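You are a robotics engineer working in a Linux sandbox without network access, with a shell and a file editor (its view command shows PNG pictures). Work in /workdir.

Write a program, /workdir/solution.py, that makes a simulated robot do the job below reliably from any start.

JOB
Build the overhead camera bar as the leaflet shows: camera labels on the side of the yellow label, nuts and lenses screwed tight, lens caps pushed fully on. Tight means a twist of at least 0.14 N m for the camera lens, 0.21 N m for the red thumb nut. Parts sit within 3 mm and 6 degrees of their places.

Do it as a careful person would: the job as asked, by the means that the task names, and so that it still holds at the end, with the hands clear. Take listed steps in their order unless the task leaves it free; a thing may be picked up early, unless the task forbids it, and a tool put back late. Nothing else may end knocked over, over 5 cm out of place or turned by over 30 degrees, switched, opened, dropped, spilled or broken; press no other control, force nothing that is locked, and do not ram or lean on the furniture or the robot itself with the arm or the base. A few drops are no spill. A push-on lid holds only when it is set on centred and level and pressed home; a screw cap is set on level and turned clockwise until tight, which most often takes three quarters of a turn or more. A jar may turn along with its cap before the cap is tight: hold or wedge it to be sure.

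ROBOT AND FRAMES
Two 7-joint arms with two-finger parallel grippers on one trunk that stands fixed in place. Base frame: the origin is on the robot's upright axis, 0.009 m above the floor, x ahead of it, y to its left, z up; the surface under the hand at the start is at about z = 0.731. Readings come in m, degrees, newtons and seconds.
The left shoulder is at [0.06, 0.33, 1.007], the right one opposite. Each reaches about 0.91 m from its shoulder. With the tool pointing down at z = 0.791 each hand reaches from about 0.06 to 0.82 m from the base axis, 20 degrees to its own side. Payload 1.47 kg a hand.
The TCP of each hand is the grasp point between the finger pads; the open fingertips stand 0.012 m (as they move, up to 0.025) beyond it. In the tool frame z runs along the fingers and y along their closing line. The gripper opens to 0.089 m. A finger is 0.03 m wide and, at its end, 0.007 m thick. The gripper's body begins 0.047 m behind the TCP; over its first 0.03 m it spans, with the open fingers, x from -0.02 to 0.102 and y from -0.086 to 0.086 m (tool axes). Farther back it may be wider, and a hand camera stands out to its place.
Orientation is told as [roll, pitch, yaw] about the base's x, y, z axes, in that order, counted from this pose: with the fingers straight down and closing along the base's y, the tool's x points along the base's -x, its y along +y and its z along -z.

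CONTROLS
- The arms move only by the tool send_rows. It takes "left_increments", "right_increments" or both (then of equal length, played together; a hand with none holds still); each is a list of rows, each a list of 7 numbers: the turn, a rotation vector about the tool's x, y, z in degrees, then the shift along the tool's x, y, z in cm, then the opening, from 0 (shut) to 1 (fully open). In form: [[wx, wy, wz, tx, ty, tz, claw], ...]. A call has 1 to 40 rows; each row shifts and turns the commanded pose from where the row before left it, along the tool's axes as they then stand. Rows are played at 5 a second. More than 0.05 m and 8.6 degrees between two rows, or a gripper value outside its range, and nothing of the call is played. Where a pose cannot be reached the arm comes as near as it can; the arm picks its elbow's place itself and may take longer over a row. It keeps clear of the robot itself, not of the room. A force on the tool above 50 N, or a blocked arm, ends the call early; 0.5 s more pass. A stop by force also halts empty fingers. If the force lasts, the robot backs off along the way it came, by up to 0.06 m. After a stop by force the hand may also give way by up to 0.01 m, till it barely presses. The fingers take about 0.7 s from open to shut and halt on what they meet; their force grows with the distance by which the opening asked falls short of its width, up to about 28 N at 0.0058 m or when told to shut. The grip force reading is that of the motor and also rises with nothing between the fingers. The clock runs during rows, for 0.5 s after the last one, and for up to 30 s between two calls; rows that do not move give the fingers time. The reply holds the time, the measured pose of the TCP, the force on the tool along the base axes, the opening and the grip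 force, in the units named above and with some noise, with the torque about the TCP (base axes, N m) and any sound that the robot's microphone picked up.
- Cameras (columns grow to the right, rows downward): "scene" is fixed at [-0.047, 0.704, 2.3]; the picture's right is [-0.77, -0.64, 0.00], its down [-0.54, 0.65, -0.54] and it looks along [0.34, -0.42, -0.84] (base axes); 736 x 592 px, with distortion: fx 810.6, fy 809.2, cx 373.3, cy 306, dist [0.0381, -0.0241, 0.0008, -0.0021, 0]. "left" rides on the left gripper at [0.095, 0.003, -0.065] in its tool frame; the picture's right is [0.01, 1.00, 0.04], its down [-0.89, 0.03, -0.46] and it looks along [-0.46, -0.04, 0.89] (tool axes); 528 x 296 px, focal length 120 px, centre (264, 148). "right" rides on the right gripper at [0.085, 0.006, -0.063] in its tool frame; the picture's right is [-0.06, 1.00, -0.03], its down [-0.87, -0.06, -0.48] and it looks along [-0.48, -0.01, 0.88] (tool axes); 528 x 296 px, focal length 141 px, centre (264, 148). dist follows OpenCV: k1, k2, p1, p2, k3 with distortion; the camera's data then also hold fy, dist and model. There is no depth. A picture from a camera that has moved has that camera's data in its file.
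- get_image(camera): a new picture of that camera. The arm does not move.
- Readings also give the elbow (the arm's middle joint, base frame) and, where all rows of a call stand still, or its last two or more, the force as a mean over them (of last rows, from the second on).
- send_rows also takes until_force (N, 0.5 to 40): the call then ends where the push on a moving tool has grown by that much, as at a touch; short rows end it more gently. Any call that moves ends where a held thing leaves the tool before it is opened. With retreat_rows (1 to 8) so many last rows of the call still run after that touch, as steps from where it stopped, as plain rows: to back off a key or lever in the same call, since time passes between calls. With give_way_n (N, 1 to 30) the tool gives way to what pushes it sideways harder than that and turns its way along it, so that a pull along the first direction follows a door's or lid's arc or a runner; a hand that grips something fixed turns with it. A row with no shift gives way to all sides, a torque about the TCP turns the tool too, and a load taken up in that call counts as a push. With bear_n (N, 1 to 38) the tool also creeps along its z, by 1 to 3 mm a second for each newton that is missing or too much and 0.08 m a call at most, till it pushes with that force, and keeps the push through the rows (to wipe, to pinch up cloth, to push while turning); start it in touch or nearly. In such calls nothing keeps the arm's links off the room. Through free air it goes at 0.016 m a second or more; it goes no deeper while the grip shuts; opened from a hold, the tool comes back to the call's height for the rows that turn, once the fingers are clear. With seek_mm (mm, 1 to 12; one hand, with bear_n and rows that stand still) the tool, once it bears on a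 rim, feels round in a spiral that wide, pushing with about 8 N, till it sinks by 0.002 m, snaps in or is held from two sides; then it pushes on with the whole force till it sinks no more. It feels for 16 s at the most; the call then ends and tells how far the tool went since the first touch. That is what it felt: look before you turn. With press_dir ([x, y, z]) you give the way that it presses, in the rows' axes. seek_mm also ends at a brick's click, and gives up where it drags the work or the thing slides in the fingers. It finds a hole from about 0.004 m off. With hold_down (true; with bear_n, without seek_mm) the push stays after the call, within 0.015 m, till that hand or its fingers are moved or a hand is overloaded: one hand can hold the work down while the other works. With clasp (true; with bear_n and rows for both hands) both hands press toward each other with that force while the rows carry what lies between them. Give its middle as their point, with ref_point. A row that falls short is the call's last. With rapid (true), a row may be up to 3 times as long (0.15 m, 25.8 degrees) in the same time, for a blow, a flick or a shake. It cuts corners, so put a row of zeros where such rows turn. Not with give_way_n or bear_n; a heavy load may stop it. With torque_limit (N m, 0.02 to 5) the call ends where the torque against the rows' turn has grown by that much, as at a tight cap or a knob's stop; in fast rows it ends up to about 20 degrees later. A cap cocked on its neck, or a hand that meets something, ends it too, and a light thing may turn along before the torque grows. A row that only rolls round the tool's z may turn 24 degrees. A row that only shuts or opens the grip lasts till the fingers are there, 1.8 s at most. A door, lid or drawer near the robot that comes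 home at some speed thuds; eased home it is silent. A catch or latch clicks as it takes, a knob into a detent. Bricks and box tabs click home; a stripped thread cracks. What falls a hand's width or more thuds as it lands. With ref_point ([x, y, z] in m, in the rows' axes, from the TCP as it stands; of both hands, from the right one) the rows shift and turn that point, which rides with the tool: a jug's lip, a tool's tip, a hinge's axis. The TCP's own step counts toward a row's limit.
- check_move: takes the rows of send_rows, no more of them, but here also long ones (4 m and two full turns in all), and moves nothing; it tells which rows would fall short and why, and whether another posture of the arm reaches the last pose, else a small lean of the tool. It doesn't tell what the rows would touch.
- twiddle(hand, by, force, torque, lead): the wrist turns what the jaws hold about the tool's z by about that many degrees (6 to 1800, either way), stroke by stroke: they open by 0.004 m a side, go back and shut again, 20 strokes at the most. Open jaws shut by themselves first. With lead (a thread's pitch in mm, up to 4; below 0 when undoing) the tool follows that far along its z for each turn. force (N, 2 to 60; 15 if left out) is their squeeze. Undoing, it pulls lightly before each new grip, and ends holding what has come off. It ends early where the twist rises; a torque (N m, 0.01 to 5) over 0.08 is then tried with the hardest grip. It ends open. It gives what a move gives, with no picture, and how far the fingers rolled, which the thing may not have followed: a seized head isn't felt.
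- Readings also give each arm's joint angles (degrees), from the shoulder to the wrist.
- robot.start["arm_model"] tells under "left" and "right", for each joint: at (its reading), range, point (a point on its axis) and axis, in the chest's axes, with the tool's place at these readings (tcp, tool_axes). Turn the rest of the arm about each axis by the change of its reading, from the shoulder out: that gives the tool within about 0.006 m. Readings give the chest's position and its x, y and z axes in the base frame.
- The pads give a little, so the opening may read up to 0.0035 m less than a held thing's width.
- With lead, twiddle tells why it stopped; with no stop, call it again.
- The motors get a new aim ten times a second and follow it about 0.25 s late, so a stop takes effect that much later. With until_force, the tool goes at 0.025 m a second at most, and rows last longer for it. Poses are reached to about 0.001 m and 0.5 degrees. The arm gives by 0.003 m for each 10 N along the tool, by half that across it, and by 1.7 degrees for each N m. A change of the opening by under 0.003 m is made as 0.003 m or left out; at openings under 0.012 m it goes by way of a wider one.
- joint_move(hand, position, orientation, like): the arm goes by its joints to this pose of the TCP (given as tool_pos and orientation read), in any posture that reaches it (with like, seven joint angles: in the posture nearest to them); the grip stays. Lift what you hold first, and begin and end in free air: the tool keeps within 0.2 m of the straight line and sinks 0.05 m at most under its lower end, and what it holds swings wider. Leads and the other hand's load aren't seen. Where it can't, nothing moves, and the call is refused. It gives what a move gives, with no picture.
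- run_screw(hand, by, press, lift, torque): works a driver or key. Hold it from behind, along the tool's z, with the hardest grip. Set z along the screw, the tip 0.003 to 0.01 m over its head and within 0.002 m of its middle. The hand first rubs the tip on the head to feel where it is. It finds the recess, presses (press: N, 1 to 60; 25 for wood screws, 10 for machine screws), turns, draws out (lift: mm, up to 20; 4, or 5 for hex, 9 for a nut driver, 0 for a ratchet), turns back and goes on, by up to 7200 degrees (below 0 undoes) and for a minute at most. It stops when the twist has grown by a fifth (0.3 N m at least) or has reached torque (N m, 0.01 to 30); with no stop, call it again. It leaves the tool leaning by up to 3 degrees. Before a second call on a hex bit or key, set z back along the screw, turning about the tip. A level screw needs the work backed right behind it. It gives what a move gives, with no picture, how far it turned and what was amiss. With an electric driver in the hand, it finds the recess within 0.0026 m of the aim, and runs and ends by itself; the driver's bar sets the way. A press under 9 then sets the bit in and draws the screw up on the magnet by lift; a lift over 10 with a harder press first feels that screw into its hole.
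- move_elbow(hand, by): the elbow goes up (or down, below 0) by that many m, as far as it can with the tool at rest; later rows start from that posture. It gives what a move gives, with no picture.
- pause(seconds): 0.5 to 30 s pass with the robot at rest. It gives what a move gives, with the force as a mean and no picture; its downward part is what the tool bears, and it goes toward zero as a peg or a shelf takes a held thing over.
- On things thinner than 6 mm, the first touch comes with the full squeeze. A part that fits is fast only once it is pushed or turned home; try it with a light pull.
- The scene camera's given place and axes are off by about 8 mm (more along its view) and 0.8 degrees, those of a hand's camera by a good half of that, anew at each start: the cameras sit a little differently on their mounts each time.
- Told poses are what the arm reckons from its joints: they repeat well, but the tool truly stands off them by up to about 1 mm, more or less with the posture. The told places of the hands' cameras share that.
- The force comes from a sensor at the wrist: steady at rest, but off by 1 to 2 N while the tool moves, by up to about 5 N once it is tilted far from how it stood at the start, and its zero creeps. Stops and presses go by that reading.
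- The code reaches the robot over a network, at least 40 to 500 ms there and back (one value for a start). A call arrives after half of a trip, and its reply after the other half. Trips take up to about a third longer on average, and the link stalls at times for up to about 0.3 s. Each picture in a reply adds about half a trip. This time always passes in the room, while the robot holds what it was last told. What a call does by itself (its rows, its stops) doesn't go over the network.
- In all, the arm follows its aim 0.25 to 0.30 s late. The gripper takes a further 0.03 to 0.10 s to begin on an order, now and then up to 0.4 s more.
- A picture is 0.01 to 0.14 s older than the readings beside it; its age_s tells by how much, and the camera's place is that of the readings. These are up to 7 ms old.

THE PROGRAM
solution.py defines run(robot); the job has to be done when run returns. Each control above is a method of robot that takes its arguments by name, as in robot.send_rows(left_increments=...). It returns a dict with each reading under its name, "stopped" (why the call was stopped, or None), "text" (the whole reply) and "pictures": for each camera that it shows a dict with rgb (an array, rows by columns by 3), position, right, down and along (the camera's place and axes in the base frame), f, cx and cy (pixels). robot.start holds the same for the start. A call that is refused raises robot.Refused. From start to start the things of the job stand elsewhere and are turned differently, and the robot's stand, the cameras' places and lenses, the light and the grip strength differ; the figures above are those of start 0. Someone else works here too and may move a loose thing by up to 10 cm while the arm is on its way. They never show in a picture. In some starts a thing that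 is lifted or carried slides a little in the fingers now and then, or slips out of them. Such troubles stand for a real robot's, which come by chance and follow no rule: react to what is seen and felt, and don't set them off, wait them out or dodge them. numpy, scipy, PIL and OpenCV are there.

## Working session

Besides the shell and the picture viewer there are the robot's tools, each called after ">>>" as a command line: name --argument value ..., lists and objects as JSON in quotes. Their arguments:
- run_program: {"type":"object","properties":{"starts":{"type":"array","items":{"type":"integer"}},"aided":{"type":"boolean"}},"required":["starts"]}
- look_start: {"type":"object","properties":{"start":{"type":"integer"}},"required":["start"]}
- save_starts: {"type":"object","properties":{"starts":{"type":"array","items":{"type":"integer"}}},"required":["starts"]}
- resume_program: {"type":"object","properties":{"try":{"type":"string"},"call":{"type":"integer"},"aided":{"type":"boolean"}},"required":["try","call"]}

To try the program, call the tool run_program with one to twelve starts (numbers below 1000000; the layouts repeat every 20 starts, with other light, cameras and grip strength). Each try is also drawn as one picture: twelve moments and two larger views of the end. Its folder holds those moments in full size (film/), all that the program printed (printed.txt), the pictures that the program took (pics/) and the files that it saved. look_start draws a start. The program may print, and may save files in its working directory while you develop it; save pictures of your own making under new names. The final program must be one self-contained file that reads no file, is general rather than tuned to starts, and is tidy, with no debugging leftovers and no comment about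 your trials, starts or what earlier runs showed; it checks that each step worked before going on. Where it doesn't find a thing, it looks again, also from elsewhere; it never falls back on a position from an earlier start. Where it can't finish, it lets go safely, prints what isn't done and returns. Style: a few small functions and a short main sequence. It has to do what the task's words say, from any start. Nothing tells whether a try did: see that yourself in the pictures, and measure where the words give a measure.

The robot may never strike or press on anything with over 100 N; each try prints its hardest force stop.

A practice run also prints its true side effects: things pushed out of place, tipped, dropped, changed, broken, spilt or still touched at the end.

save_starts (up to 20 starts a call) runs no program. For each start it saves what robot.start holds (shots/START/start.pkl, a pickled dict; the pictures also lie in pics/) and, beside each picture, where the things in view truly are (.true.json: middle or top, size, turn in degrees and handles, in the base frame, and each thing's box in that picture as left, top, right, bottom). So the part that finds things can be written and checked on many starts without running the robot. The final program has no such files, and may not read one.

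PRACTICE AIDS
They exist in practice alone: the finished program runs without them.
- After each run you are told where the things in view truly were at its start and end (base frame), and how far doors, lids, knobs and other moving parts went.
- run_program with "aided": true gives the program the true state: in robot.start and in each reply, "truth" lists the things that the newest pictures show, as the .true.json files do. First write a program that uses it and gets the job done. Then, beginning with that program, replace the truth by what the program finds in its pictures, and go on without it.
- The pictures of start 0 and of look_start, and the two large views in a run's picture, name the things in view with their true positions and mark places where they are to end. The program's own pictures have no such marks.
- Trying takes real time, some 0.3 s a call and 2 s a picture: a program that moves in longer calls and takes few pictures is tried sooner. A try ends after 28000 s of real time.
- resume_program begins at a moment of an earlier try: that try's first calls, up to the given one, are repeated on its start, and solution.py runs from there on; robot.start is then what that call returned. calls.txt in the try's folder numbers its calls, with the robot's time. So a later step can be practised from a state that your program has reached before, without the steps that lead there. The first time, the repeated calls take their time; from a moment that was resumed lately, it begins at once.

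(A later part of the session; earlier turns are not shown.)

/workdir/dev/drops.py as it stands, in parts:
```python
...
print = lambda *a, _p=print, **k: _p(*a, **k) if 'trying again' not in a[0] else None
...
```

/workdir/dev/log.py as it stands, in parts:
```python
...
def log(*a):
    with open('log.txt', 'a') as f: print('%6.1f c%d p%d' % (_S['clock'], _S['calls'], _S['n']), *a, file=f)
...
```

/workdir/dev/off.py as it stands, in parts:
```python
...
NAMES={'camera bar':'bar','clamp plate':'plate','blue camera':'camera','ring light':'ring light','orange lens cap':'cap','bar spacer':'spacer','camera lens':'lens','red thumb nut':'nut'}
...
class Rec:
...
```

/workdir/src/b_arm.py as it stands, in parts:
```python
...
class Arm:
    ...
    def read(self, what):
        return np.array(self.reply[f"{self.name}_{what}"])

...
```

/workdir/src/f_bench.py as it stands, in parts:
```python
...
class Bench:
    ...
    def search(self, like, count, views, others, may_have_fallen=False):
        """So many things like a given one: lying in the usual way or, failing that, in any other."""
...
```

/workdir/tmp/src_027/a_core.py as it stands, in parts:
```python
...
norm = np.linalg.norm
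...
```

```bash
cd /workdir && sed -n 113,175p runs/033_start174/log.txt | cut -c1-210; cat dev/off.py dev/show.py dev/t16.py; tail -22 runs/033_start174/log.txt | cut -c1-160
```

```text
 918.2 c459 p159 inspect nut [ 507.6 -394.   747.9] up1 h53 sc0.56 err [-0.4 -0.  -1.1] yaw 0 tilt 0
 922.8 c462 p160  approach [-0.   0.3  0. ] sc0.57
 926.6 c464 p160  picked right lean 0 0 w 25.8/26.0 [-0.8  0.6  0.5] J [-11.2  16.6   2.9 132.8  -1.4  30.5   7.6]
 926.6 c465 p161   hold [-0.1 -0.3 23.4] sc0.32 
 930.8 c467 p161 DROP nut cruise [ 528.3 -241.7  899.9]
 932.0 c468 p161 TROUBLE in move dropped
 958.9 c481 p167 inspect nut [ 432.6 -349.7  747.9] up-1 h-123 sc0.38 
 975.1 c488 p170 inspect bar [ 523.9 -114.8  774.2] up1 h-118 sc0.45 
 988.4 c494 p173 inspect nut [ 432.6 -349.7  747.9] up-1 h-112 sc0.37 
 995.0 c497 p174  approach [-0.5  0.2  0.3] sc0.34
1000.6 c500 p174 TROUBLE in pick the grip missed the nut
1012.7 c508 p177 inspect bar [ 523.8 -114.8  774.2] up1 h-118 sc0.46 
1025.9 c514 p180 inspect nut [ 430.5 -349.3  747.9] up-1 h-93 sc0.36 
1032.2 c517 p181  approach [-1.4 -0.   0.8] sc0.33
1037.9 c520 p181 TROUBLE in pick the grip missed the nut
1148.3 c608 p221 survey table 739.7 scale 0.9632 11 
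      bar [ 523.6 -115.1  774.2] up1 h-118 sc0.47 
      cap [ 618.2 -310.7  745.5] up1 h-2 sc0.69 
      cap [ 526.9 -511.3  745.5] up1 h-13 sc0.68 
      cap [ 763.9 -141.4  745.5] up1 h-1 sc0.67 
      nut [ 731.8 -347.9  747.9] up1 h53 sc0.58 
      nut [ 428.1 -348.7  747.9] up1 h44 sc0.33 
      lens [786.7 -21.9 755.3] up0 h-105 sc0.56 
      lens [789.8  78.  755.3] up0 h166 sc0.50 
      lens [486.  259.7 755.3] up0 h62 sc0.50 
      ring light [ 751.  -216.8  746.5] up1 h14 sc0.79 
      ring light [ 384.7 -480.6  746.5] up1 h31 sc0.78 
      ring light [ 744.4 -447.8  746.5] up1 h8 sc0.78 
      leaflet [ 901.7 -130.9  878. ] up0 h175 sc0.38
1185.0 c614 p224 inspect bar [ 523.5 -115.   774.2] up1 h-118 sc0.43 err [-0.5 -1.  -0.8] yaw -0 tilt 0
1198.8 c620 p227 inspect nut [ 428.  -349.1  747.9] up1 h44 sc0.28 
1202.7 c623 p228 TROUBLE in approach the nut has moved
1212.6 c630 p231 inspect bar [ 523.6 -114.8  774.2] up1 h-118 sc0.45 
1226.9 c636 p234 inspect nut [ 428.1 -349.   747.9] up1 h44 sc0.29 
1233.1 c639 p235  approach [ 4.6 -0.1 -0. ] sc0.30
1236.9 c641 p235  picked right lean 0 0 w 25.5/25.8 [-0.1  0.5  0.3] J [  3.9   4.9  -6.7 149.8   1.   25.4  -3.5]
1236.9 c642 p236   hold [ 3.3  0.3 23.4] sc0.23 
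1242.5 c645 p237   hold [ 3.3  0.3 25.5] sc0.20 
1246.2 c648 p238   hold [ 3.3  0.3 25. ] sc0.20 
1248.8 c650 p238   bar bar [ 523.8 -114.3  774.2] up1 h-118 sc0.49 err [-0.2 -0.3 -0.8] yaw -0 tilt 0 lag [ 1.2 -0.5 -0. ] [-0.5  0.5 -0.1]
1256.2 c652 p238   wiggled at 6.7 [-1.7  2.1 -0.2]
1260.6 c655 p238   in -1.3 [-0.6  1.1  0.4]
1271.2 c663 p241 inspect nut [552.7 -61.7 801.4] up1 h-147 sc0.48 err [-0.3 -0.7 -6.6] yaw 0 tilt 180
1285.3 c666 p242  approach [-0.4 -0.2 -0. ] sc0.48
1289.1 c668 p242  picked right lean 0 0 w 25.2/25.9 [-1.3  2.7 -0.2] J [ 23.5  27.3   5.7 104.9  -3.6  48.    1.2]
1289.1 c669 p243   hold [-2.2  0.2 23.3] sc0.26 
1292.1 c672 p244   hold [-2.2  0.2 23.9] sc0.26 
1295.8 c675 p245   hold [-2.2  0.2 23.5] sc0.29 
1298.3 c677 p245   bar bar [ 522.6 -116.7  774.2] up1 h-118 sc0.47 err [-0.4  0.3 -0.8] yaw -0 tilt 0 lag [ 0.9 -0.1  0.4] [-0.6  0.8 -0.6]
1307.6 c680 p245   wiggled at 3.4 [-3.3 -0.5  0.4]
1311.5 c683 p245   in -2.7 [-0.6  0.7 -0.4]
1322.3 c691 p248 inspect nut [550.9 -63.8 801.5] up1 h7 sc0.49 err [-0.1 -0.8 -6.5] yaw 0 tilt 180
1335.7 c694 p249  approach [-0.3  0.2  0. ] sc0.47
1339.7 c696 p249  picked right lean 0 0 w 25.2/25.9 [-0.9  1.1  0.4] J [ 27.8  26.8   0.7 105.6  -0.4  47.9  -1. ]
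1339.7 c697 p250   hold [-1.4  0.1 22.8] sc0.25 
1342.7 c700 p251   hold [-1.4  0.1 23.2] sc0.29 
1346.4 c703 p252   hold [-1.4  0.1 23.2] sc0.31 
1348.9 c705 p252   bar bar [ 520.6 -117.3  774.2] up1 h-118 sc0.47 err [-0.4 -0.3 -0.8] yaw -1 tilt 0 lag [ 0.5  0.4 -1.1] [-0.9  0.5 -0.3]
1358.2 c708 p252   wiggled at 2.9 [-3.2 -0.7  0.6]
1361.9 c711 p252   in -1.4 [-0.5  0.3 -0.4]
1372.9 c719 p255 inspect nut [547.6 -63.7 801.8] up1 h-145 sc0.50 err [-1.4 -0.7 -6.2] yaw 0 tilt 180
1386.3 c722 p256  approach [0.5 0.2 0. ] sc0.48
1390.1 c724 p256  picked right lean 0 0 w 25.5/26.0 [-0.3 -0.3  0.8] J [ 25.9  26.1   3.  106.6  -2.   47.3   0. ]
# offline helpers: exec src and load recorded views
import glob,pickle,types,sys,time,os
for f in sorted(glob.glob('/workdir/src/[a-y]_*.py')): exec(compile(open(f).read(),f,'exec'))
np.set_printoptions(precision=4,suppress=True,linewidth=200)
NAMES={'camera bar':'bar','clamp plate':'plate','blue camera':'camera','ring light':'ring light','orange lens cap':'cap','bar spacer':'spacer','camera lens':'lens','red thumb nut':'nut'}
def load(run):
    raw=pickle.load(open(f'/workdir/runs/{run}/views.pkl','rb')); arms={}; views=[]
    for v in raw:
        if v['cam'] not in arms:
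            a=Arm.__new__(Arm); a.name=v['cam']; a.side=1 if a.name=='left' else -1; a.shoulder=np.array([.06,.33*a.side,1.007]); a.mount=v['mount']; a.mount_error=np.eye(4); a.calibrated=False; a.held=None; a.white=np.ones(3)*180; arms[a.name]=a
        w=View(arms[v['cam']],v,v['opening']); w.tag=v['tag']; w.raw=v; views.append(w)
    return [arms[k] for k in sorted(arms)],views
def truth_things(views):
    T={}
    for v in views:
        for t in v.raw['truth']: T[t['name'],tuple(t['centre'])]=t
    s=[t['size'][0]/.35 for t in T.values() if t['name']=='camera bar'][0]; out=[]
    for t in T.values():
        if t['name'] not in NAMES: continue
        k=NAMES[t['name']]; P=shift(*t['centre'])@turn(z=t['yaw'])
        if t['tilt']==90: P=P@turn(y=-90)
        out.append(Thing(k,P@shift(z=-t['size'][2]/2),s))
    z0=np.mean([t.pose[2,3] for t in out if t.kind not in('lens','plate')])
    for t in out:
        if t.kind not in('lens','plate'): t.pose[2,3]=z0
    return out
def crop(view,thing,others=(),size=300,zoom=None,draw=True,centre=None,span=None):
    pts,px,nr=view.edges(thing,others)
    if len(px)<3: return np.zeros((size,size,3),np.uint8)
    c=(px.min(0)+px.max(0))/2 if centre is None else view.project(centre); r=span or (px.max(0)-px.min(0)).max()/2+6
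    k=size/2/r; M=np.array([[k,0,size/2-k*c[0]],[0,k,size/2-k*c[1]]])
    im=cv2.warpAffine(np.ascontiguousarray(view.raw['rgb'][:,:,::-1]),M,(size,size),flags=cv2.INTER_CUBIC)
    im=(255*(im/255.)**.7).astype(np.uint8)
    if draw:
        for p in px@M[:,:2].T+M[:,2]: cv2.circle(im,tuple(np.round(p*16).astype(int)),14,(0,255,0),-1,cv2.LINE_AA,4)
    return im
def sheet(ims,n=5,name='/workdir/tmp/m.png'):
    ims=list(ims)
    while len(ims)%n: ims.append(ims[0]*0)
    cv2.imwrite(name,np.vstack([np.hstack(ims[i:i+n]) for i in range(0,len(ims),n)]))
def err6(P): return np.r_[P[:3,3]*1000,turn_between(np.eye(4),P)]
def calibrated(n):
    arms,views=load(f'010_start{n}' if n<20 else f'021_start{n}'); views=[v for v in views if n<20 or v.tag=='early']; errs,ts=pickle.load(open(f'/workdir/tmp/cal{n}.pkl','rb'))
    for a,e in zip(arms,errs): a.mount_error=e; a.calibrated=True
    return arms,views,[Thing(*t) for t in ts]
def regress(sets,maxd=.22):
    from collections import defaultdict
    G=defaultdict(list)
    for views,things in sets:
        for v in views:
            for t in things:
                if norm(t.pose[:3,3]-v.pose[:3,3])>maxd+(.1 if t.kind in('bar','plate') else 0): continue
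                m=v.match(t,things)
                if not m: continue
                push=m.slopes()[0][:,:3]@t.frame[:3,:3]; miss=m.misses()
                for k,s in enumerate(SHAPES[t.kind]):
                    q=m.points-s.centre; b=np.abs(q[:,:2])-s.half[:2]+s.corner
                    on=np.abs(norm(np.maximum(b,0),axis=1)-s.corner)<1e-4
                    n=unit(np.maximum(b,0)*np.sign(q[:,:2]))
                    for name,sel in (('top',np.abs(q[:,2]-s.half[2])<1e-6),('bot',np.abs(q[:,2]+s.half[2])<1e-6),('side',np.abs(q[:,2])<s.half[2]-1e-6)):
                        i=on&sel
                        G[t.kind,tuple(np.round(np.r_[2*s.half[:2],s.centre[2]-s.half[2],s.centre[2]+s.half[2]]*1000,1).tolist()),name].append(np.c_[(push[i,:2]*n[i]).sum(1)/2000,push[i,2]/1000,miss[i],m.weights[i]])
    for key,r in G.items():
        r=np.vstack(r)
        if len(r)<150: continue
        x=np.zeros(2)
        for _ in range(20):
            w=r[:,3]/(1+((r[:,2]-r[:,:2]@x)/.7)**2)**2; x=np.linalg.solve(r[:,:2].T*w@r[:,:2]+np.eye(2),r[:,:2].T*w@r[:,2])
        print(key,len(r),'dD %.2f dz %.2f mad %.2f w %.2f'%(*x,np.median(np.abs(r[:,2]-r[:,:2]@x)),r[:,3].mean()))
exec(open('/workdir/src/z_main.py').read())
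def unpack(p):
    t=Thing(*p[:3])
    if p[3]: t.shape=Shape(*[Solid(*s) for s in p[3]])
    return t
class Rec:
    def __init__(s,run):
        s.dir=glob.glob(f'/workdir/runs/{run}')[0]; s.raw={}
        with open(s.dir+'/views.pkl','rb') as f:
            while f.peek(1): v=pickle.load(f); s.raw[v['n']]=v
        s.files=sorted([f for f in glob.glob(s.dir+'/pics/*.png') if not os.path.basename(f).startswith('000')],key=lambda f:int(os.path.basename(f).split('_')[0]))
        s.files=s.files[len(s.files)-len(s.raw):]; s.first=min(s.raw)
    def bench(s,n):
        st=s.raw[n]['state']; b=Bench.__new__(Bench); b.arms=[]
        for name,d in st['arms'].items():
            a=Arm.__new__(Arm); a.name=name; a.side=1 if name=='left' else -1; a.shoulder=np.array([.06,.33*a.side,1.007]); a.__dict__.update(d); a.held=d['held'] and unpack(d['held']); b.arms.append(a)
        b.table,b.scale,b.free_spots=st['table'],st['scale'],list(st['spots']); b.bar=st['bar'] and unpack(st['bar']); b.loose=[unpack(p) for p in st['loose']]; b.fixtures=[unpack(p) for p in st['fixtures']]
        b.open_seats=SEATS[len(SEATS)-st['seats']:]; b.parked={a for a in b.arms if a.name in st['parked']}
        return b
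    def view(s,n,b=None):
        b=b or s.bench(n); v=dict(s.raw[n]); v['rgb']=cv2.imread(s.files[n-s.first])[:,:,::-1]
        w=View(b.arms[v['cam']=='right'],v,v['opening']); w.raw=v; w.bench=b; w.n=n; return w
def overlay(v,things,k=1.4):
    im=cv2.resize(np.ascontiguousarray(v.raw['rgb'][:,:,::-1]),None,fx=k,fy=k,interpolation=cv2.INTER_CUBIC)
    for t in things:
        for p in (v.edges(t,things)[1]+.5)*k-.5: cv2.circle(im,tuple(np.round(p*16).astype(int)),10,(0,255,0),-1,cv2.LINE_AA,4)
    cv2.putText(im,str(v.n),(5,20),0,.6,(0,0,255),2); return im
def held(v): return v.arm.held.moved(v.tool@v.arm.held.pose)
exec(open('/workdir/dev/off.py').read())
ims=[]; R={}
for a in sys.argv[1:]:
    if 'start' in a: r=Rec(a); continue
    v=r.view(int(a)); b=v.bench; ims.append(overlay(v,[t for t in b.things if 'stand' not in t.kind and 'rest' not in t.kind]+([held(v)] if v.arm.held else []),1.3))
sheet(ims,2)
# replay an inspect from recorded views: RUN last_pic kind fallen
exec(open('/workdir/dev/off.py').read())
def replay(run,ns,kind,fallen=True):
    r=Rec(run); b=r.bench(ns[0]); vs=[r.view(n,b) for n in ns]; eye=np.mean([v.eye for v in vs],0)
    t=min([t for t in b.loose if t.kind==kind],key=lambda t:norm(t.centre-eye)); oth=[o for o in b.things if o is not t]; t0=time.time()
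    found=[best_way_round(t,vs,oth,tumbled=fallen or kind=='lens')]+b.search(t,1,vs,oth,fallen)+b.search_bar(kind,vs)
    print(run,ns,'%.1fs'%(time.time()-t0),'truth',[(u['centre'],u['yaw'],u['tilt']) for u in r.raw[ns[-1]]['truth'] if NAMES.get(u['name'])==kind and norm(u['centre']-t.centre)<.16])
    for f in found: print('   %.2f'%f.score,f.centre,'tilt %.0f yaw %.0f'%(np.degrees(np.arccos(np.clip(f.pose[2,2],-1,1))),heading(f.pose[:,0])),'ov %.2f'%f.overlap(b.bar),b.open_seats[0].holds(f,b.bar))
    best=max(found,key=lambda f:f.score*(norm(f.centre-t.centre)<.16))
    return [crop(v,best,oth,size=250,draw=d) for v in vs[:3] for d in (0,1)]
if __name__=='__main__':
    ims=[]
    for a in sys.argv[1:]:
        run,n0,n1,kind=a.split(','); ims+=replay(run,list(range(int(n0),int(n1)+1)),kind)
    sheet(ims,6)
  File "solution.py", line 1327, in free_hand
    return bench.inspect(bench.loose[-1], may_have_fallen=True)
           ~~~~~~~~~~~~~^^^^^^^^^^^^^^^^^^^^^^^^^^^^^^^^^^^^^^^
  File "solution.py", line 1496, in f
    try: r = inner(*a, **k)
             ~~~~~^^^^^^^^^
  File "solution.py", line 979, in inspect
    found += self.search(thing, 1, views, others, may_have_fallen) + self.search_bar(thing.kind, views)
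                                                                     ~~~~~~~~~~~~~~~^^^^^^^^^^^^^^^^^^^
  File "solution.py", line 1058, in search_bar
    found += find(model, 2, best_views(views, self.bar, 8), others, tumbled=True)
             ~~~~^^^^^^^^^^^^^^^^^^^^^^^^^^^^^^^^^^^^^^^^^^^^^^^^^^^^^^^^^^^^^^^^
  File "solution.py", line 837, in find
    guesses += itertools.islice(Plan(views, height, others).candidates(rest, yaws, others), count + 2)
                                ~~~~^^^^^^^^^^^^^^^^^^^^^^^
  File "solution.py", line 751, in __init__
    (x0, y0), (x1, y1) = eyes.min(0) - 0.26, eyes.max(0) + 0.26
                         ~~~~~~~~^^^
    return umr_minimum(a, axis, None, out, keepdims, initial, where)
ValueError: zero-size array to reduction operation minimum which has no identity
```

```bash
cd /workdir && python3 dev/t16.py 033_start174,171,173,nut 033_start174,225,227,nut 033_start174,239,241,nut 033_start174,157,159,nut; grep -nE "DROP|TROUBLE|FAILED|inspect nut" runs/033_start175/log.txt | grep -A14 "DROP nut" | cut -c1-160 | head -30;  grep -nE "DROP|TROUBLE|FAILED|inspect nut" runs/033_start185/log.txt | grep -A14 "DROP nut" | cut -c1-160 | head -40
```

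```text
033_start174 [171, 172, 173] 5.6s truth []
   0.37 [ 0.4326 -0.3497  0.7479] tilt 180 yaw -112 ov 0.00 False
   0.37 [ 0.4326 -0.3497  0.7479] tilt 180 yaw -95 ov 0.00 False
033_start174 [225, 226, 227] 5.4s truth []
   0.38 [ 0.4281 -0.349   0.7479] tilt 180 yaw -117 ov 0.00 False
   0.37 [ 0.4281 -0.3489  0.7479] tilt 180 yaw -162 ov 0.00 False
   0.00 [ 0.5432 -0.0506  0.8143] tilt 39 yaw -120 ov 0.00 False
033_start174 [239, 240, 241] 7.2s truth [([0.553, -0.061, 0.808], -105.0, 180)]
   0.42 [ 0.5526 -0.0615  0.8064] tilt 180 yaw -60 ov 0.00 False
   0.06 [ 0.6786 -0.1336  0.7479] tilt 0 yaw 17 ov 0.00 False
   0.48 [ 0.5527 -0.0617  0.8014] tilt 0 yaw -147 ov 0.00 False
   0.21 [ 0.5524 -0.0618  0.8125] tilt 0 yaw -124 ov 0.00 False
   0.00 [ 0.5334 -0.0714  0.7764] tilt 90 yaw 164 ov 0.04 False
   0.13 [ 0.5456 -0.0728  0.8151] tilt 9 yaw 18 ov 0.00 False
   0.48 [ 0.5527 -0.0617  0.8014] tilt 0 yaw -9 ov 0.00 False
033_start174 [157, 158, 159] 5.7s truth [([0.508, -0.394, 0.749], -42.0, 0)]
   0.56 [ 0.5076 -0.394   0.7479] tilt 0 yaw 53 ov 0.00 False
   0.56 [ 0.5076 -0.394   0.7479] tilt 0 yaw 61 ov 0.00 False
   0.00 [ 0.5646 -0.0743  0.8066] tilt 23 yaw -114 ov 0.00 False
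184:1950.3 c789 p292 DROP nut cruise [536.7 -51.5 896. ]
185:1952.0 c790 p292 TROUBLE in move dropped
200:2130.8 c884 p335 TROUBLE in inspect the nut was not where it should be
202:2188.2 c897 p341 inspect nut [504.2  -2.1 744.3] up-1 h-118 sc0.24 
205:2249.3 c917 p345 inspect nut [398.4   5.8 744.3] up-1 h-171 sc0.36 
207:2264.5 c923 p346 TROUBLE in pick the grip missed the nut
209:2300.2 c936 p352 inspect nut [396.7  12.3 744.3] up-1 h-157 sc0.37 
211:2315.9 c942 p353 TROUBLE in pick the grip missed the nut
227:2532.7 c1042 p399 inspect nut [395.2  16.8 744.3] up-1 h-107 sc0.26 
229:2555.2 c1048 p400 TROUBLE in pick the grip missed the nut
231:2586.1 c1061 p406 inspect nut [395.5  13.3 744.3] up-1 h-129 sc0.23 
234:2610.0 c1067 p407 TROUBLE in pick the grip missed the nut
236:2641.8 c1080 p413 inspect nut [394.5   9.3 744.3] up-1 h-95 sc0.26 
238:2664.9 c1086 p414 TROUBLE in pick the grip missed the nut
254:2884.7 c1187 p460 inspect nut [394.9   6.3 744.3] up-1 h-92 sc0.25 
--
298:3485.7 c1425 p547 DROP nut cruise [382.4  75.7 895.7]
300:3488.2 c1427 p547 TROUBLE in move dropped
301:3522.5 c1442 p553 inspect nut [393.1  -1.5 744.3] up-1 h-121 sc0.26 
303:3555.7 c1454 p559 inspect nut [393.3  -1.6 744.3] up-1 h-150 sc0.24 
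305:3587.2 c1463 p560 TROUBLE in pick the grip missed the nut
307:3618.0 c1476 p566 inspect nut [391.5   2.1 744.3] up-1 h-148 sc0.35 
309:3633.0 c1482 p567 TROUBLE in pick the grip missed the nut
324:3847.8 c1582 p613 inspect nut [388.9   6.  744.3] up-1 h-127 sc0.25 
326:3878.2 c1591 p614 TROUBLE in pick the grip missed the nut
328:3910.2 c1604 p620 inspect nut [385.6   8.2 744.3] up-1 h-136 sc0.32 
330:3925.0 c1610 p621 TROUBLE in pick the grip missed the nut
332:3957.1 c1623 p627 inspect nut [384.   10.4 744.3] up-1 h-138 sc0.33 
334:3971.8 c1629 p628 TROUBLE in pick the grip missed the nut
335:3971.8 c1629 p628 FAILED Seat(kind='nut', along=62.5, entry=71.5, rest=60.7, home=55, play=3.5) the grip missed the nut
197:1959.4 c899 p350 DROP nut lift [ 863.3 -279.5  831. ]
198:1962.9 c901 p350 TROUBLE in move dropped
212:2123.5 c996 p393 TROUBLE in inspect the nut was not where it should be
214:2180.5 c1008 p399 inspect nut [ 860.4 -254.7  747.8] up0 h130 sc0.42 err [ 0.4  0.3 -0.2] yaw 0 tilt 90
228:2319.3 c1095 p439 TROUBLE in place no nut can be brought to its place
230:2378.5 c1108 p445 inspect nut [ 860.7 -255.1  747.8] up0 h127 sc0.43 err [ 0.7 -0.1 -0.2] yaw 0 tilt 90
244:2517.3 c1194 p485 TROUBLE in place no nut can be brought to its place
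259:2738.7 c1293 p531 inspect nut [ 860.6 -254.9  747.8] up0 h129 sc0.41 err [ 0.6  0.1 -0.2] yaw 0 tilt 90
273:2878.6 c1380 p571 TROUBLE in place no nut can be brought to its place
275:2937.9 c1393 p577 inspect nut [ 860.6 -255.1  747.8] up0 h127 sc0.41 err [ 0.6 -0.1 -0.2] yaw 0 tilt 90
289:3076.5 c1479 p617 TROUBLE in place no nut can be brought to its place
291:3138.0 c1492 p623 inspect nut [ 860.5 -255.2  747.8] up0 h126 sc0.41 err [ 0.5 -0.2 -0.2] yaw 0 tilt 90
305:3277.9 c1579 p663 TROUBLE in place no nut can be brought to its place
306:3277.9 c1579 p663 FAILED Seat(kind='nut', along=62.5, entry=71.5, rest=60.7, home=55, play=3.5) no nut can be brought to its place
```

View /workdir/tmp/m.png

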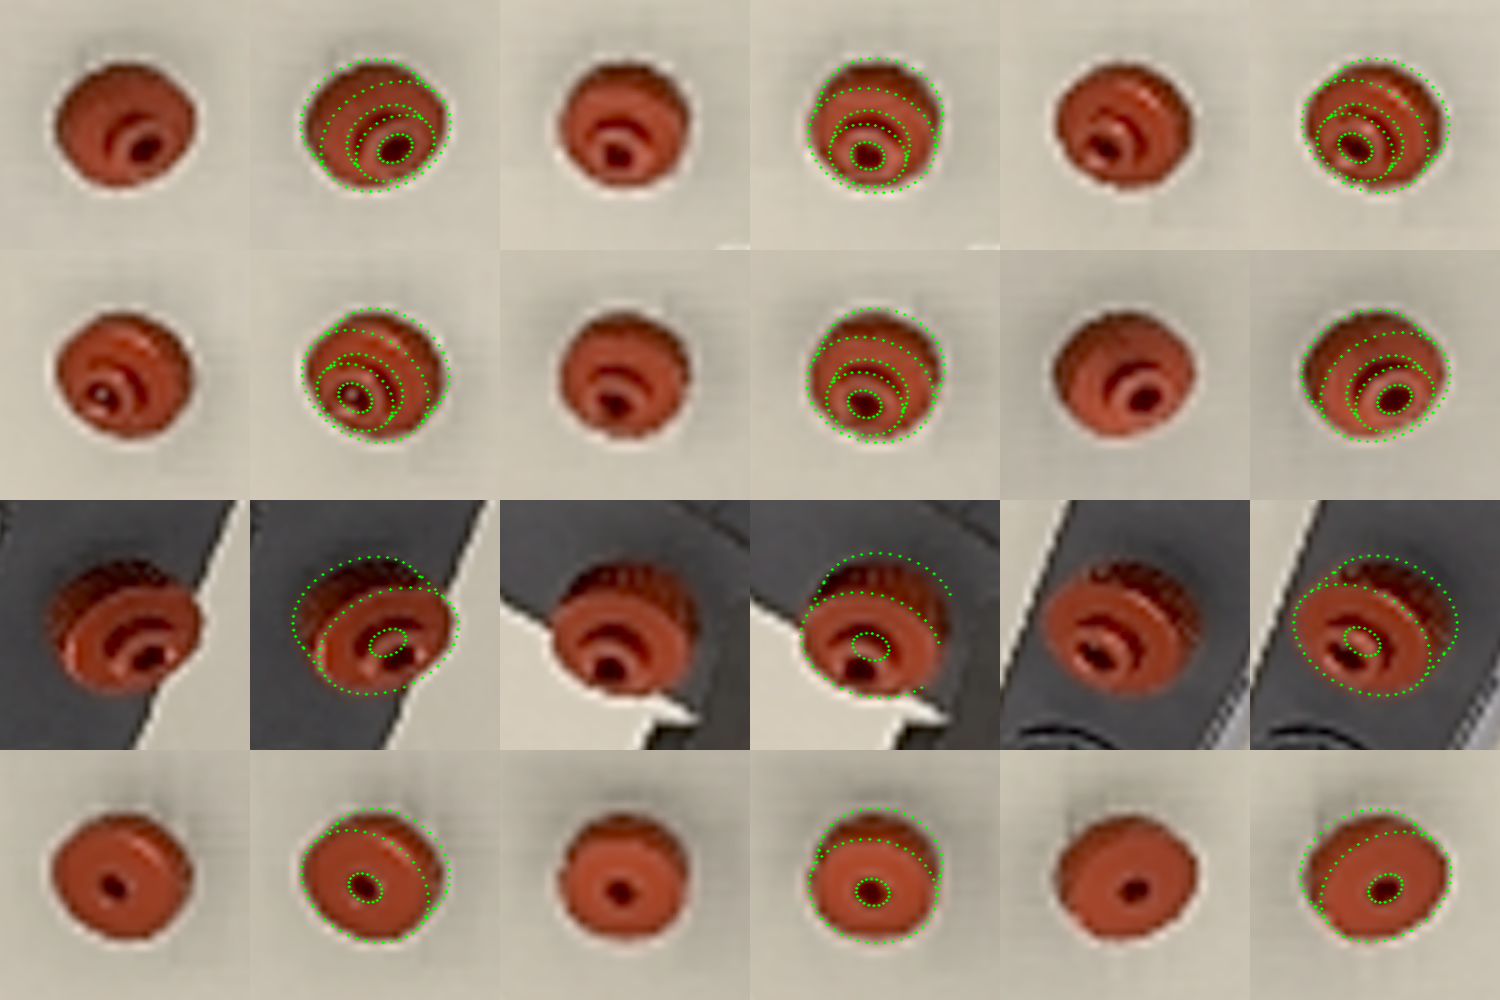

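```bash
cd /workdir && cat > dev/stat.py <<'E'
import re,sys,glob,numpy as np
def vec(l): return np.array([float(x) for x in re.search(r'\[([^\]]*)\]',l).group(1).replace(',',' ').split()])
rows=[]
for f in sorted(sum([glob.glob(f'/workdir/runs/{a}_start*/log.txt') for a in sys.argv[1:]],[])):
    L=open(f).read().split('\n'); i=0
    while i<len(L):
        l=L[i]
        if ' DROP ' in l:
            kind=re.search(r'DROP (.*?) (lift|cruise|lower)',l); p=vec(l); first=None; tr=0; picks=0; j=i+1; lost=0
            while j<len(L) and 'DONE' not in L[j] and 'FAILED' not in L[j]:
                if 'inspect '+kind.group(1) in L[j] and first is None and 'TROUBLE' not in L[j]: first=L[j]
                tr+='TROUBLE' in L[j]; picks+='picked' in L[j]; j+=1
            res='FAIL' if j>=len(L) or 'FAILED' in L[j] else ''
            q=vec(first) if first else p*np.nan
            rows.append((kind.group(1),'%s%s:%s d%.0f z%.0f %s t%d p%d %s'%(f.split('/')[-2][-3:],l.split()[2],kind.group(2)[:2],np.linalg.norm((q-p)[:2]),q[2]-740,re.search(r'up-?\d',first).group(0) if first else '-',tr-1,picks,res)))
            i=j
        i+=1
for k in dict.fromkeys(r[0] for r in rows): print(k,' | '.join(r[1] for r in rows if r[0]==k),'\n')
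E
python3 dev/stat.py 033
```

```text
camera 170p62:cr d164 z30 up-1 t1 p4  | 170p135:cr d59 z28 up0 t0 p3  | 171p53:lo d1 z33 up1 t0 p0  | 172p62:cr d26 z11 up0 t0 p3  | 172p91:li d52 z11 up0 t0 p2  | 172p128:cr d75 z13 up-1 t0 p3  | 173p75:cr d116 z28 up1 t0 p1  | 174p52:li d61 z21 up-1 t0 p3  | 174p84:li d16 z21 up1 t0 p1  | 174p106:lo d1 z35 up1 t0 p0  | 175p52:li d29 z16 up0 t0 p2  | 175p86:li d119 z16 up0 t0 p2  | 176p82:cr d23 z36 up1 t0 p1  | 177p51:lo d31 z26 up0 t0 p2  | 178p52:li d43 z24 up1 t0 p1  | 178p76:cr d26 z24 up1 t0 p1  | 178p111:cr dnan znan - t8 p0 FAIL | 179p61:li d13 z17 up1 t1 p5  | 179p108:cr d72 z14 up0 t0 p3  | 185p63:lo d1 z28 up1 t0 p0  | 187p51:cr d61 z12 up0 t0 p2  | 187p78:cr d36 z12 up0 t0 p2  | 187p110:cr d29 z12 up0 t1 p4  

spacer 170p166:li d26 z17 up0 t0 p3  | 170p195:cr d66 z17 up0 t1 p2  | 171p115:li d2 z11 up1 t0 p1  | 172p174:cr d161 z-0 up0 t1 p2  | 173p122:li d25 z14 up0 t0 p3  | 175p114:cr d161 z5 up0 t1 p2  | 175p189:cr d49 z11 up1 t0 p1  | 176p103:cr d38 z5 up0 t0 p2  | 176p132:lo d2 z30 up1 t0 p0  | 177p99:cr d352 z21 up1 t1 p1  | 179p139:cr d43 z10 up1 t0 p1  | 179p162:lo d170 z3 up0 t2 p2  | 187p165:lo d5 z8 up1 t2 p3  

nut 170p333:cr d37 z17 up1 t0 p1  | 171p146:li d1 z4 up1 t0 p2  | 171p171:li d1 z4 up1 t0 p2  | 172p264:cr d3 z54 up1 t0 p1  | 172p289:li d0 z-0 up1 t0 p1  | 174p161:cr d144 z8 up-1 t11 p17 FAIL | 174p538:li d10 z62 up1 t3 p3  | 175p292:cr d59 z4 up-1 t9 p1 FAIL | 175p547:cr d78 z4 up-1 t5 p0 FAIL | 185p350:li d25 z8 up0 t6 p0 FAIL | 187p277:li d1 z2 up1 t0 p1  

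lens 170p357:cr d10 z24 up0 t0 p2  | 170p386:cr d41 z24 up0 t0 p2  | 170p419:li d42 z24 up0 t0 p3  | 171p196:li d78 z12 up0 t0 p2  | 171p224:cr d101 z12 up0 t0 p2  | 171p262:lo d1 z79 up1 t0 p0  | 172p310:li d82 z7 up0 t0 p3  | 172p342:cr d131 z7 up0 t0 p3  | 173p183:li d136 z22 up0 t0 p3  | 173p276:li d87 z22 up0 t0 p2  | 174p666:li d1 z19 up1 t0 p1  | 174p687:li dnan znan - t0 p0 FAIL | 177p671:li d84 z22 up0 t0 p3  | 177p703:cr d210 z22 up0 t1 p3  | 177p772:lo d46 z26 up-1 t1 p3  | 179p311:cr d18 z11 up0 t0 p3  | 179p346:lo d3 z73 up1 t0 p0  | 187p308:lo d1 z67 up1 t0 p0  | 187p325:cr d53 z9 up0 t0 p2  | 187p359:lo d1 z68 up1 t0 p4  

ring light 170p451:li d10 z15 up1 t0 p2  | 171p282:lo d1 z62 up1 t0 p0  | 171p298:li d54 z3 up-1 t0 p3  | 173p305:cr d116 z13 up-1 t0 p3  | 173p338:lo d1 z68 up1 t0 p0  | 173p354:li d31 z13 up1 t0 p2  | 177p805:cr d158 z12 up-1 t0 p3  | 177p838:lo d1 z71 up1 t0 p0  | 179p368:li d2 z2 up1 t0 p1  | 179p389:cr d49 z22 up0 t0 p2  | 179p418:lo d1 z57 up1 t0 p0  | 187p406:cr d319 z0 up1 t1 p1  

cap 170p510:cr d9 z14 up1 t0 p1  | 170p532:cr d77 z14 up-1 t0 p3  | 171p339:cr d67 z2 up-1 t0 p3  | 171p372:li d25 z2 up1 t0 p1  | 171p393:li d39 z2 up1 t0 p2  | 173p382:li d2 z12 up1 t0 p1  | 173p415:li d9 z12 up1 t0 p1  | 177p868:cr d57 z11 up1 t0 p1  | 179p435:cr d202 z0 up1 t1 p1  | 179p500:li d8 z0 up-1 t0 p3  | 179p534:li d9 z0 up1 t0 p1  | 187p944:cr d37 z-1 up1 t8 p0 FAIL 

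plate 172p239:cr d105 z-6 up1 t0 p1  | 175p220:cr d122 z-2 up1 t1 p1  | 176p146:cr d45 z10 up1 t8 p0 FAIL | 179p237:cr d37 z-3 up1 t0 p1  | 185p121:li d0 z8 up1 t0 p1  | 187p249:lo d1 z43 up1 t0 p0  
```

```bash
cd /workdir && grep -nE "DROP|TROUBLE|FAILED|inspect lens|^      lens|DONE|picked|!" runs/033_start172/log.txt | tail -36 | cut -c1-190; echo; grep -nE "DROP|TROUBLE|FAILED|inspect spacer|^      spacer|DONE" runs/033_start177/log.txt | grep -A32 "DROP spacer" | cut -c1-160 | head -44; ls runs/033_start172 runs/033_start172/film | head -50 | tr '\n' ' '
```

```text
227:2285.4 c983 p330 inspect lens [398.8 208.2 750.7] up1 h-107 sc0.41 err [-0.2  0.2 -0.3] yaw 0 tilt 0
229:2304.9 c991 p331  picked right lean 0 0 w 30.8/31.1 [ 0.1 -0.5  0.2] J [56.5 45.   1.7 83.9 -1.7 51.1 -1.2]
235:2330.2 c1009 p337 inspect lens [530.1 -16.9 805.6] up1 h-139 sc0.32 err [ 0.1 -0.9 -0.4] yaw 0 tilt 0
237:2401.7 c1014 p338   ! twiddle None  1080.0 [530.7 -16.3 829.2] [0.2, -0.6, -0.1] 0.0456
238:2434.9 c1015 p338   ! twiddle the twist at the wrist rose to the torque asked for  183.0 [530.7 -16.6 829.3] [0.2, -0.6, 0.0] 0.0464
239:2438.5 c1017 p338 DONE lens -125
240:2456.0 c1026 p341 inspect lens [663.8 370.4 747.1] up0 h-100 sc0.60 err [-0.2  0.4  0.1] yaw 0 tilt 90
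242:2464.8 c1031 p342  picked left lean -30 90 w 30.8/31.1 [-1.2 -0.1 -1. ] J [  9.7  40.9  -5.1  96.9 -37.8  46.7 -66.6]
243:2469.9 c1033 p342 DROP lens cruise [527.4 155.8 891.7]
244:2471.0 c1034 p342 TROUBLE in move dropped
245:2506.0 c1047 p348 inspect lens [413.8 221.9 747.1] up0 h-37 sc0.63 err [-0.2 -0.1  0.1] yaw 0 tilt 90
247:2546.3 c1060 p354 inspect lens [414.1 222.  747.1] up0 h-37 sc0.61 err [0.1 0.  0.1] yaw 0 tilt 90
249:2568.5 c1068 p355  picked right lean 0 0 w 30.8/31.1 [ 0.  -0.3  0.2] J [ 55.5  50.8   2.5  76.3  -2.3  53.1 -84.3]
250:2595.4 c1081 p358 inspect lens [400.7 -93.4 747.1] up0 h-117 sc0.66 err [-0.3 -0.4  0.1] yaw 0 tilt 90
252:2606.9 c1086 p359  picked right lean -35 90 w 30.5/31.1 [ 0.8 -0.6 -0.7] J [ 15.5  10.2  17.4 147.3 117.   16.2  34.6]
253:2647.1 c1103 p362 inspect lens [398.9 207.4 750.7] up1 h-110 sc0.41 err [-0.1  0.4 -0.3] yaw 0 tilt 0
255:2667.6 c1111 p363  picked right lean 0 0 w 30.5/31.0 [-0.3 -0.2  0.4] J [56.5 45.1  1.6 84.  -1.6 51.  -1.4]
261:2692.4 c1129 p369 inspect lens [542.4 104.  805.6] up1 h-139 sc0.32 err [-1.6 -0.  -0.4] yaw 0 tilt 0
263:2765.0 c1134 p370   ! twiddle None  1080.0 [544.4 103.7 826.8] [0.0, -0.5, 0.3] 0.0456
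264:2799.0 c1135 p370   ! twiddle the twist at the wrist rose to the torque asked for  173.0 [544.1 103.4 826.7] [0.0, -0.4, 0.4] 0.0456
265:2802.6 c1137 p370 DONE lens 0
271:      lens [ 720.1 -181.6  750.7] up-1 h-165 sc0.17 
275:2937.1 c1231 p413 TROUBLE in inspect the lens was not where it should be
277:2998.3 c1244 p419 inspect lens [ 721.4 -182.6  747.1] up0 h-95 sc0.18 err [ 191.4 -165.6  -56.9] yaw 0 tilt 0
278:3012.3 c1247 p420 TROUBLE in approach the lens has moved
289:3164.5 c1346 p466 TROUBLE in inspect the lens was not where it should be
295:      lens [ 565.  -437.3  747.1] up0 h58 sc0.18 
309:3490.1 c1533 p552 TROUBLE in inspect the lens was not where it should be
320:3657.9 c1626 p595 TROUBLE in place no lens can be brought to its place
327:      lens [ 567.  -434.5  747.1] up0 h58 sc0.17 
331:3823.3 c1720 p638 TROUBLE in place no lens can be brought to its place
351:4130.7 c1900 p721 TROUBLE in place no lens can be brought to its place
358:      lens [ 565.1 -437.6  747.1] up0 h57 sc0.18 
362:4299.0 c1994 p764 TROUBLE in place no lens can be brought to its place
373:4480.5 c2094 p810 TROUBLE in inspect the lens was not where it should be
374:4480.5 c2094 p810 FAILED Seat(kind='lens', along=125, entry=58, rest=56.9, home=54, play=3.5) the lens was not where it should be

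71: 556.8 c281 p99 DROP spacer cruise [514.9  93.9 905.5]
72: 558.0 c282 p99 TROUBLE in move dropped
87:      spacer [539.9 445.1 760.9] up1 h40 sc0.53 
89: 690.7 c376 p142 TROUBLE in inspect the spacer was not where it should be
91: 753.3 c391 p148 inspect spacer [539.9 445.2 760.9] up1 h31 sc0.57 err [-0.1 -0.8 -1.1] yaw 0 tilt 0
99: 799.5 c415 p155 inspect spacer [504.1  85.2 781.9] up1 h-36 sc0.55 err [ 0.1 -0.8 -1.1] yaw 0 tilt 0
100: 799.5 c415 p155 DONE spacer -62.5
115:      spacer [273.8 604.6 754.4] up0 h86 sc0.25 
117: 915.4 c502 p195 TROUBLE in place no spacer can be brought to its place
134:1097.6 c603 p241 TROUBLE in inspect the spacer was not where it should be
150:      spacer [624.3  48.  754.4] up0 h96 sc0.23 
152:1265.1 c699 p284 TROUBLE in place no spacer can be brought to its place
167:      spacer [274.  604.6 754.4] up0 h86 sc0.25 
185:1591.9 c887 p370 TROUBLE in inspect the spacer was not where it should be
202:1759.1 c983 p413 TROUBLE in place no spacer can be brought to its place
218:      spacer [274.2 604.6 754.4] up0 h86 sc0.23 
220:1924.7 c1079 p456 TROUBLE in place no spacer can be brought to its place
235:      spacer [273.6 608.4 754.4] up0 h-89 sc0.23 
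252:      spacer [623.   48.9 754.4] up0 h103 sc0.22 
254:2253.2 c1269 p542 TROUBLE in inspect the spacer was not where it should be
270:      spacer [274.  604.8 754.4] up0 h87 sc0.26 
272:2434.8 c1371 p588 TROUBLE in inspect the spacer was not where it should be
289:2614.2 c1472 p634 TROUBLE in inspect the spacer was not where it should be
290:2614.2 c1472 p634 FAILED Seat(kind='spacer', along=62.5, entry=71.5, rest=20, home=20, play=3.5) the spacer was not where it should be
300:2724.1 c1508 p645 DONE plate 0
316:2971.4 c1553 p656 DONE nut -62.5
331:3216.6 c1599 p667 DONE nut 62.5
335:3246.4 c1614 p671 DROP lens lift [668.1 193.4 904.2]
336:3247.7 c1615 p671 TROUBLE in move dropped
357:3568.7 c1713 p699 DONE lens -125
361:3596.2 c1726 p703 DROP lens cruise [482.7  47.2 906. ]
362:3597.4 c1727 p703 TROUBLE in move dropped
374:3736.5 c1821 p746 TROUBLE in inspect the lens was not where it should be
runs/033_start172: calls.txt film film.png log.txt pics printed.txt solution.py state1017.pkl state1137.pkl state240.pkl state327.pkl state458.pkl state512.pkl state680.pkl state754.pkl state832.pkl state904.pkl views.pkl  runs/033_start172/film: 00_0s.png 01_73s.png 02_208s.png 03_410s.png 04_798s.png 05_1096s.png 06_1512s.png 07_2145s.png 08_2974s.png 09_3472s.png 10_4060s.png 11_4516s.png 
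```

```bash
cd /workdir && grep -nE "^      lens|inspect lens|DROP" runs/033_start172/log.txt | head -24 | cut -c1-150; cat runs/033_start172/printed.txt | tail -30 | cut -c1-400; python3 -c "
import cv2,numpy as np
ims=[cv2.imread('runs/033_start172/film/'+n) for n in ('00_0s.png','07_2145s.png','08_2974s.png','11_4516s.png')]
print(ims[0].shape)
cv2.imwrite('tmp/m.png',np.vstack([np.hstack(ims[:2]),np.hstack(ims[2:])]))"
```

```text
14:      lens [456.   57.2 747.1] up0 h-104 sc0.61 
15:      lens [663.9 370.3 747.1] up0 h-101 sc0.59 
16:      lens [566.4 341.2 747.1] up0 h175 sc0.45 
31: 285.1 c146 p62 DROP camera cruise [491.6  74.2 892. ]
56: 516.9 c255 p91 DROP camera lift [483.  435.8 882. ]
83: 749.8 c366 p128 DROP camera cruise [399.4 -92.1 891.9]
120:1085.5 c526 p174 DROP spacer cruise [588.7 151.9 892.7]
130:      lens [566.8 341.  747.1] up0 h168 sc0.58 
131:      lens [663.7 370.3 747.1] up0 h-100 sc0.54 
132:      lens [ 567.  -434.4  747.1] up0 h59 sc0.18 
156:1409.1 c694 p239 DROP plate cruise [519.4 126.1 891.5]
176:1580.1 c768 p264 DROP nut cruise [526.4  39.1 891.3]
197:1863.5 c848 p289 DROP nut lift [ 715.  -263.2  890.2]
214:2106.8 c910 p309 inspect lens [566.9 340.8 747.1] up0 h169 sc0.61 err [-0.1  0.8  0.1] yaw 0 tilt 90
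217:2120.5 c916 p310 DROP lens lift [568.6 340.8 890.3]
219:2150.8 c930 p316 inspect lens [649.5 326.9 747.1] up0 h-9 sc0.61 err [ 0.5 -0.1  0.1] yaw 0 tilt 90
221:2188.6 c942 p322 inspect lens [649.4 327.  747.1] up0 h-10 sc0.61 err [0.4 0.  0.1] yaw 0 tilt 90
224:2230.3 c960 p326 inspect lens [398.6 -91.9 747.1] up0 h-169 sc0.62 err [-0.4  0.1  0.1] yaw 0 tilt 90
227:2285.4 c983 p330 inspect lens [398.8 208.2 750.7] up1 h-107 sc0.41 err [-0.2  0.2 -0.3] yaw 0 tilt 0
235:2330.2 c1009 p337 inspect lens [530.1 -16.9 805.6] up1 h-139 sc0.32 err [ 0.1 -0.9 -0.4] yaw 0 tilt 0
240:2456.0 c1026 p341 inspect lens [663.8 370.4 747.1] up0 h-100 sc0.60 err [-0.2  0.4  0.1] yaw 0 tilt 90
243:2469.9 c1033 p342 DROP lens cruise [527.4 155.8 891.7]
245:2506.0 c1047 p348 inspect lens [413.8 221.9 747.1] up0 h-37 sc0.63 err [-0.2 -0.1  0.1] yaw 0 tilt 90
247:2546.3 c1060 p354 inspect lens [414.1 222.  747.1] up0 h-37 sc0.61 err [0.1 0.  0.1] yaw 0 tilt 90
FAILED lens the lens was not where it should be
end clock 4515.9 real 5035 cpu 894
(400, 640, 3)
```

View /workdir/tmp/m.png

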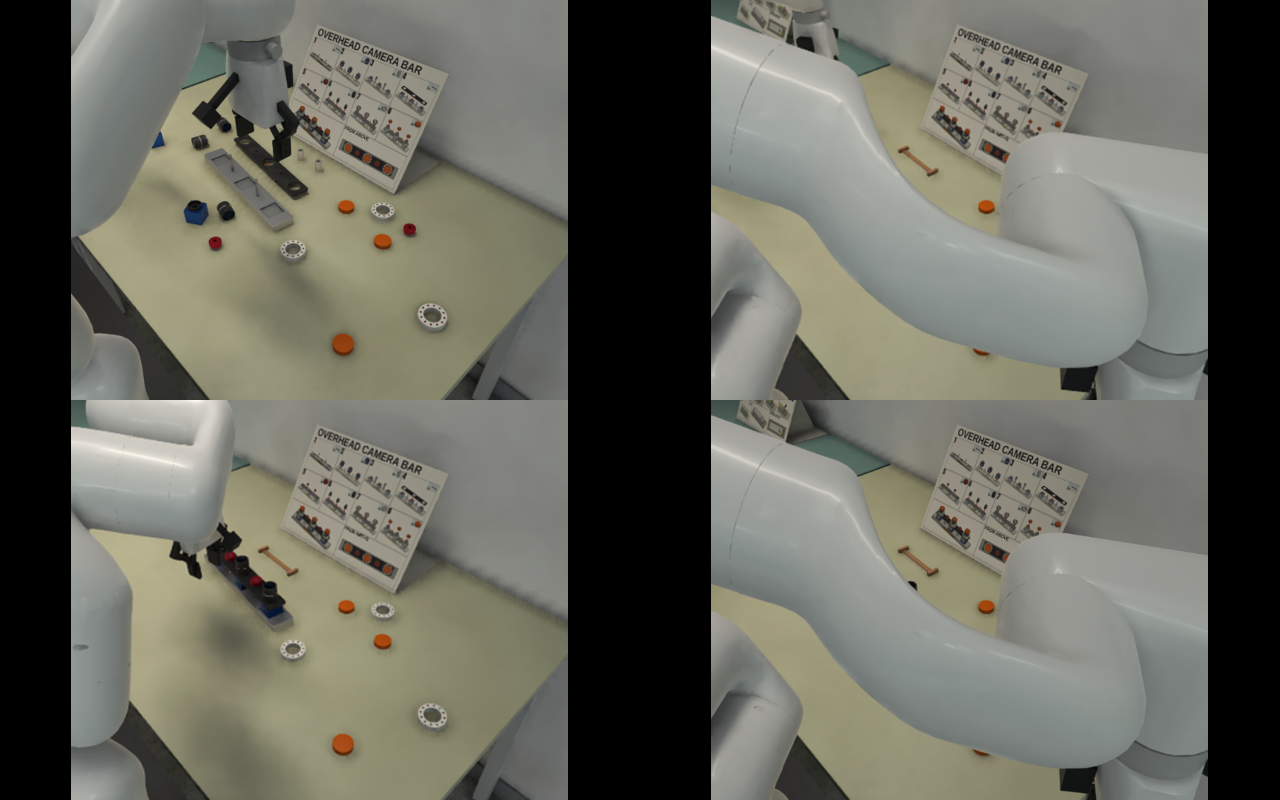

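```bash
cd /workdir && cat > dev/trace.py <<'E'
exec(open('/workdir/dev/off.py').read())
r=Rec(sys.argv[1]); kind=sys.argv[2]; seen=[]
for n in range(int(sys.argv[3]),int(sys.argv[4])):
    if n not in r.raw: continue
    for u in r.raw[n]['truth']:
        if NAMES.get(u['name'])==kind:
            for s in seen:
                if norm(np.subtract(s[0],u['centre']))<.004: s[3]=n; break
            else: seen.append([u['centre'],u['tilt'],n,n])
for s in seen: print(s)
E
python3 dev/trace.py 033_start172 lens 0 220; sed -n 24,60p runs/033_start172/log.txt | cut -c1-150 | grep -vE "hold|approach"; python3 dev/trace.py 033_start177 spacer 90 300
```

```text
[[0.456, 0.057, 0.747], 90, 5, 62]
[[0.664, 0.37, 0.747], 90, 5, 219]
[[0.567, 0.34, 0.747], 90, 5, 219]
[[0.175, 0.12, 0.744], 90, 63, 76]
[[0.175, 0.115, 0.744], 90, 77, 93]
[[0.175, 0.111, 0.744], 90, 94, 109]
[[0.175, 0.107, 0.744], 90, 110, 128]
[[0.175, 0.101, 0.743], 90, 142, 153]
[[0.175, 0.097, 0.743], 90, 154, 168]
[[0.175, 0.093, 0.743], 90, 169, 197]
[[0.175, 0.089, 0.743], 90, 198, 219]
 201.8 c109 p50 inspect camera [402.4  93.3 752.6] up1 h-148 sc0.51 err [-0.6  0.3 -0.4] yaw 0 tilt 0
 222.1 c120 p54 inspect bar [544.5 104.5 765.9] up1 h83 sc0.59 err [-0.5 -0.5 -0.1] yaw 0 tilt 0
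 261.2 c135 p60 inspect camera [462.2 141.5 752.6] up1 h-156 sc0.47 err [ 0.2  0.5 -0.4] yaw -0 tilt 0
 280.6 c143 p61  picked right lean 0 0 w 38.9/39.1 [0.1 0.4 0.2] J [48.5 42.5  1.3 89.2 -1.3 48.3 26.6]
 285.1 c146 p62 DROP camera cruise [491.6  74.2 892. ]
 286.3 c147 p62 TROUBLE in move dropped
 295.7 c154 p65 inspect camera [490.4  48.  750.7] up0 h-96 sc0.60 err [ 0.4  0.  -0.3] yaw -178 tilt 90
 318.4 c160 p68 inspect bar [544.4 104.5 765.9] up1 h83 sc0.59 err [-0.6 -0.5 -0.1] yaw 0 tilt 0
 329.5 c166 p71 inspect camera [490.4  47.8 750.7] up0 h-96 sc0.60 err [ 0.4 -0.2 -0.3] yaw 106 tilt 90
 349.8 c174 p72  picked left lean -15 0 w 42.4/42.4 [-0.4 -0.2  0. ] J [ 29.6  34.8   1.4 102.5   6.5  56.4  20.9]
 376.1 c187 p75 inspect camera [399.6 -93.1 750.7] up0 h-115 sc0.54 err [ 0.6 -0.1 -0.3] yaw 62 tilt 90
 394.6 c195 p76  picked right lean -35 90 w 38.9/39.1 [ 0.3  0.1 -0.5] J [ 34.7  10.   -1.7 147.7 113.6  19.8  37.9]
 433.6 c211 p79 inspect camera [399.6 207.5 752.6] up1 h-55 sc0.49 err [ 0.6  0.5 -0.4] yaw -0 tilt 0
 454.0 c219 p80  picked right lean 0 0 w 38.9/38.6 [0.  0.  0.5] J [56.8 45.5  1.3 83.7 -1.3 50.9 23.6]
 468.9 c228 p83   bar bar [544.3 104.2 765.9] up1 h83 sc0.47 err [-0.7 -0.8 -0.1] yaw 0 tilt 0 lag [ 0.2  0.4 -0.8] [-0.1  0.3 -0.8]
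 476.1 c230 p83   wiggled at 3.4 [-0.1 -0.5 -0.8]
 479.3 c232 p83   in -0.2 [0.  0.1 0.1]
 492.3 c240 p86 inspect camera [531.2 -15.4 766.1] up1 h84 sc0.51 err [ 0.2 -0.4 -0.9] yaw 0 tilt 0
 492.3 c240 p86 DONE camera -125
 505.9 c248 p89 inspect camera [483.3 434.5 752.6] up1 h73 sc0.45 err [-0.7  0.5 -0.4] yaw -0 tilt 0
 514.8 c253 p90  picked left lean 0 0 w 38.9/38.6 [ 0.4 -0.3  0.6] J [-36.2  15.8  21.4 135.7 -11.6  30.2 -22.5]
 516.9 c255 p91 DROP camera lift [483.  435.8 882. ]
 518.2 c256 p91 TROUBLE in move dropped
 547.0 c270 p97 inspect camera [433.4 449.9 750.7] up0 h158 sc0.55 err [-0.6  0.9 -0.3] yaw -1 tilt 90
 566.5 c277 p100 inspect bar [545.  104.4 765.9] up1 h84 sc0.53 err [-0.  -0.6 -0.1] yaw -0 tilt 0
 579.4 c283 p103 inspect camera [433.3 449.9 750.7] up0 h159 sc0.54 err [-0.7  0.9 -0.3] yaw -0 tilt 90
[[0.54, 0.446, 0.762], 0, 90, 150]
[[0.742, 0.246, 0.762], 0, 90, 99]
[[0.61, 0.071, 0.754], 90, 100, 299]
[[0.503, 0.085, 0.889], 0, 151, 151]
[[0.504, 0.086, 0.852], 0, 152, 152]
[[0.504, 0.086, 0.783], 0, 153, 299]
```

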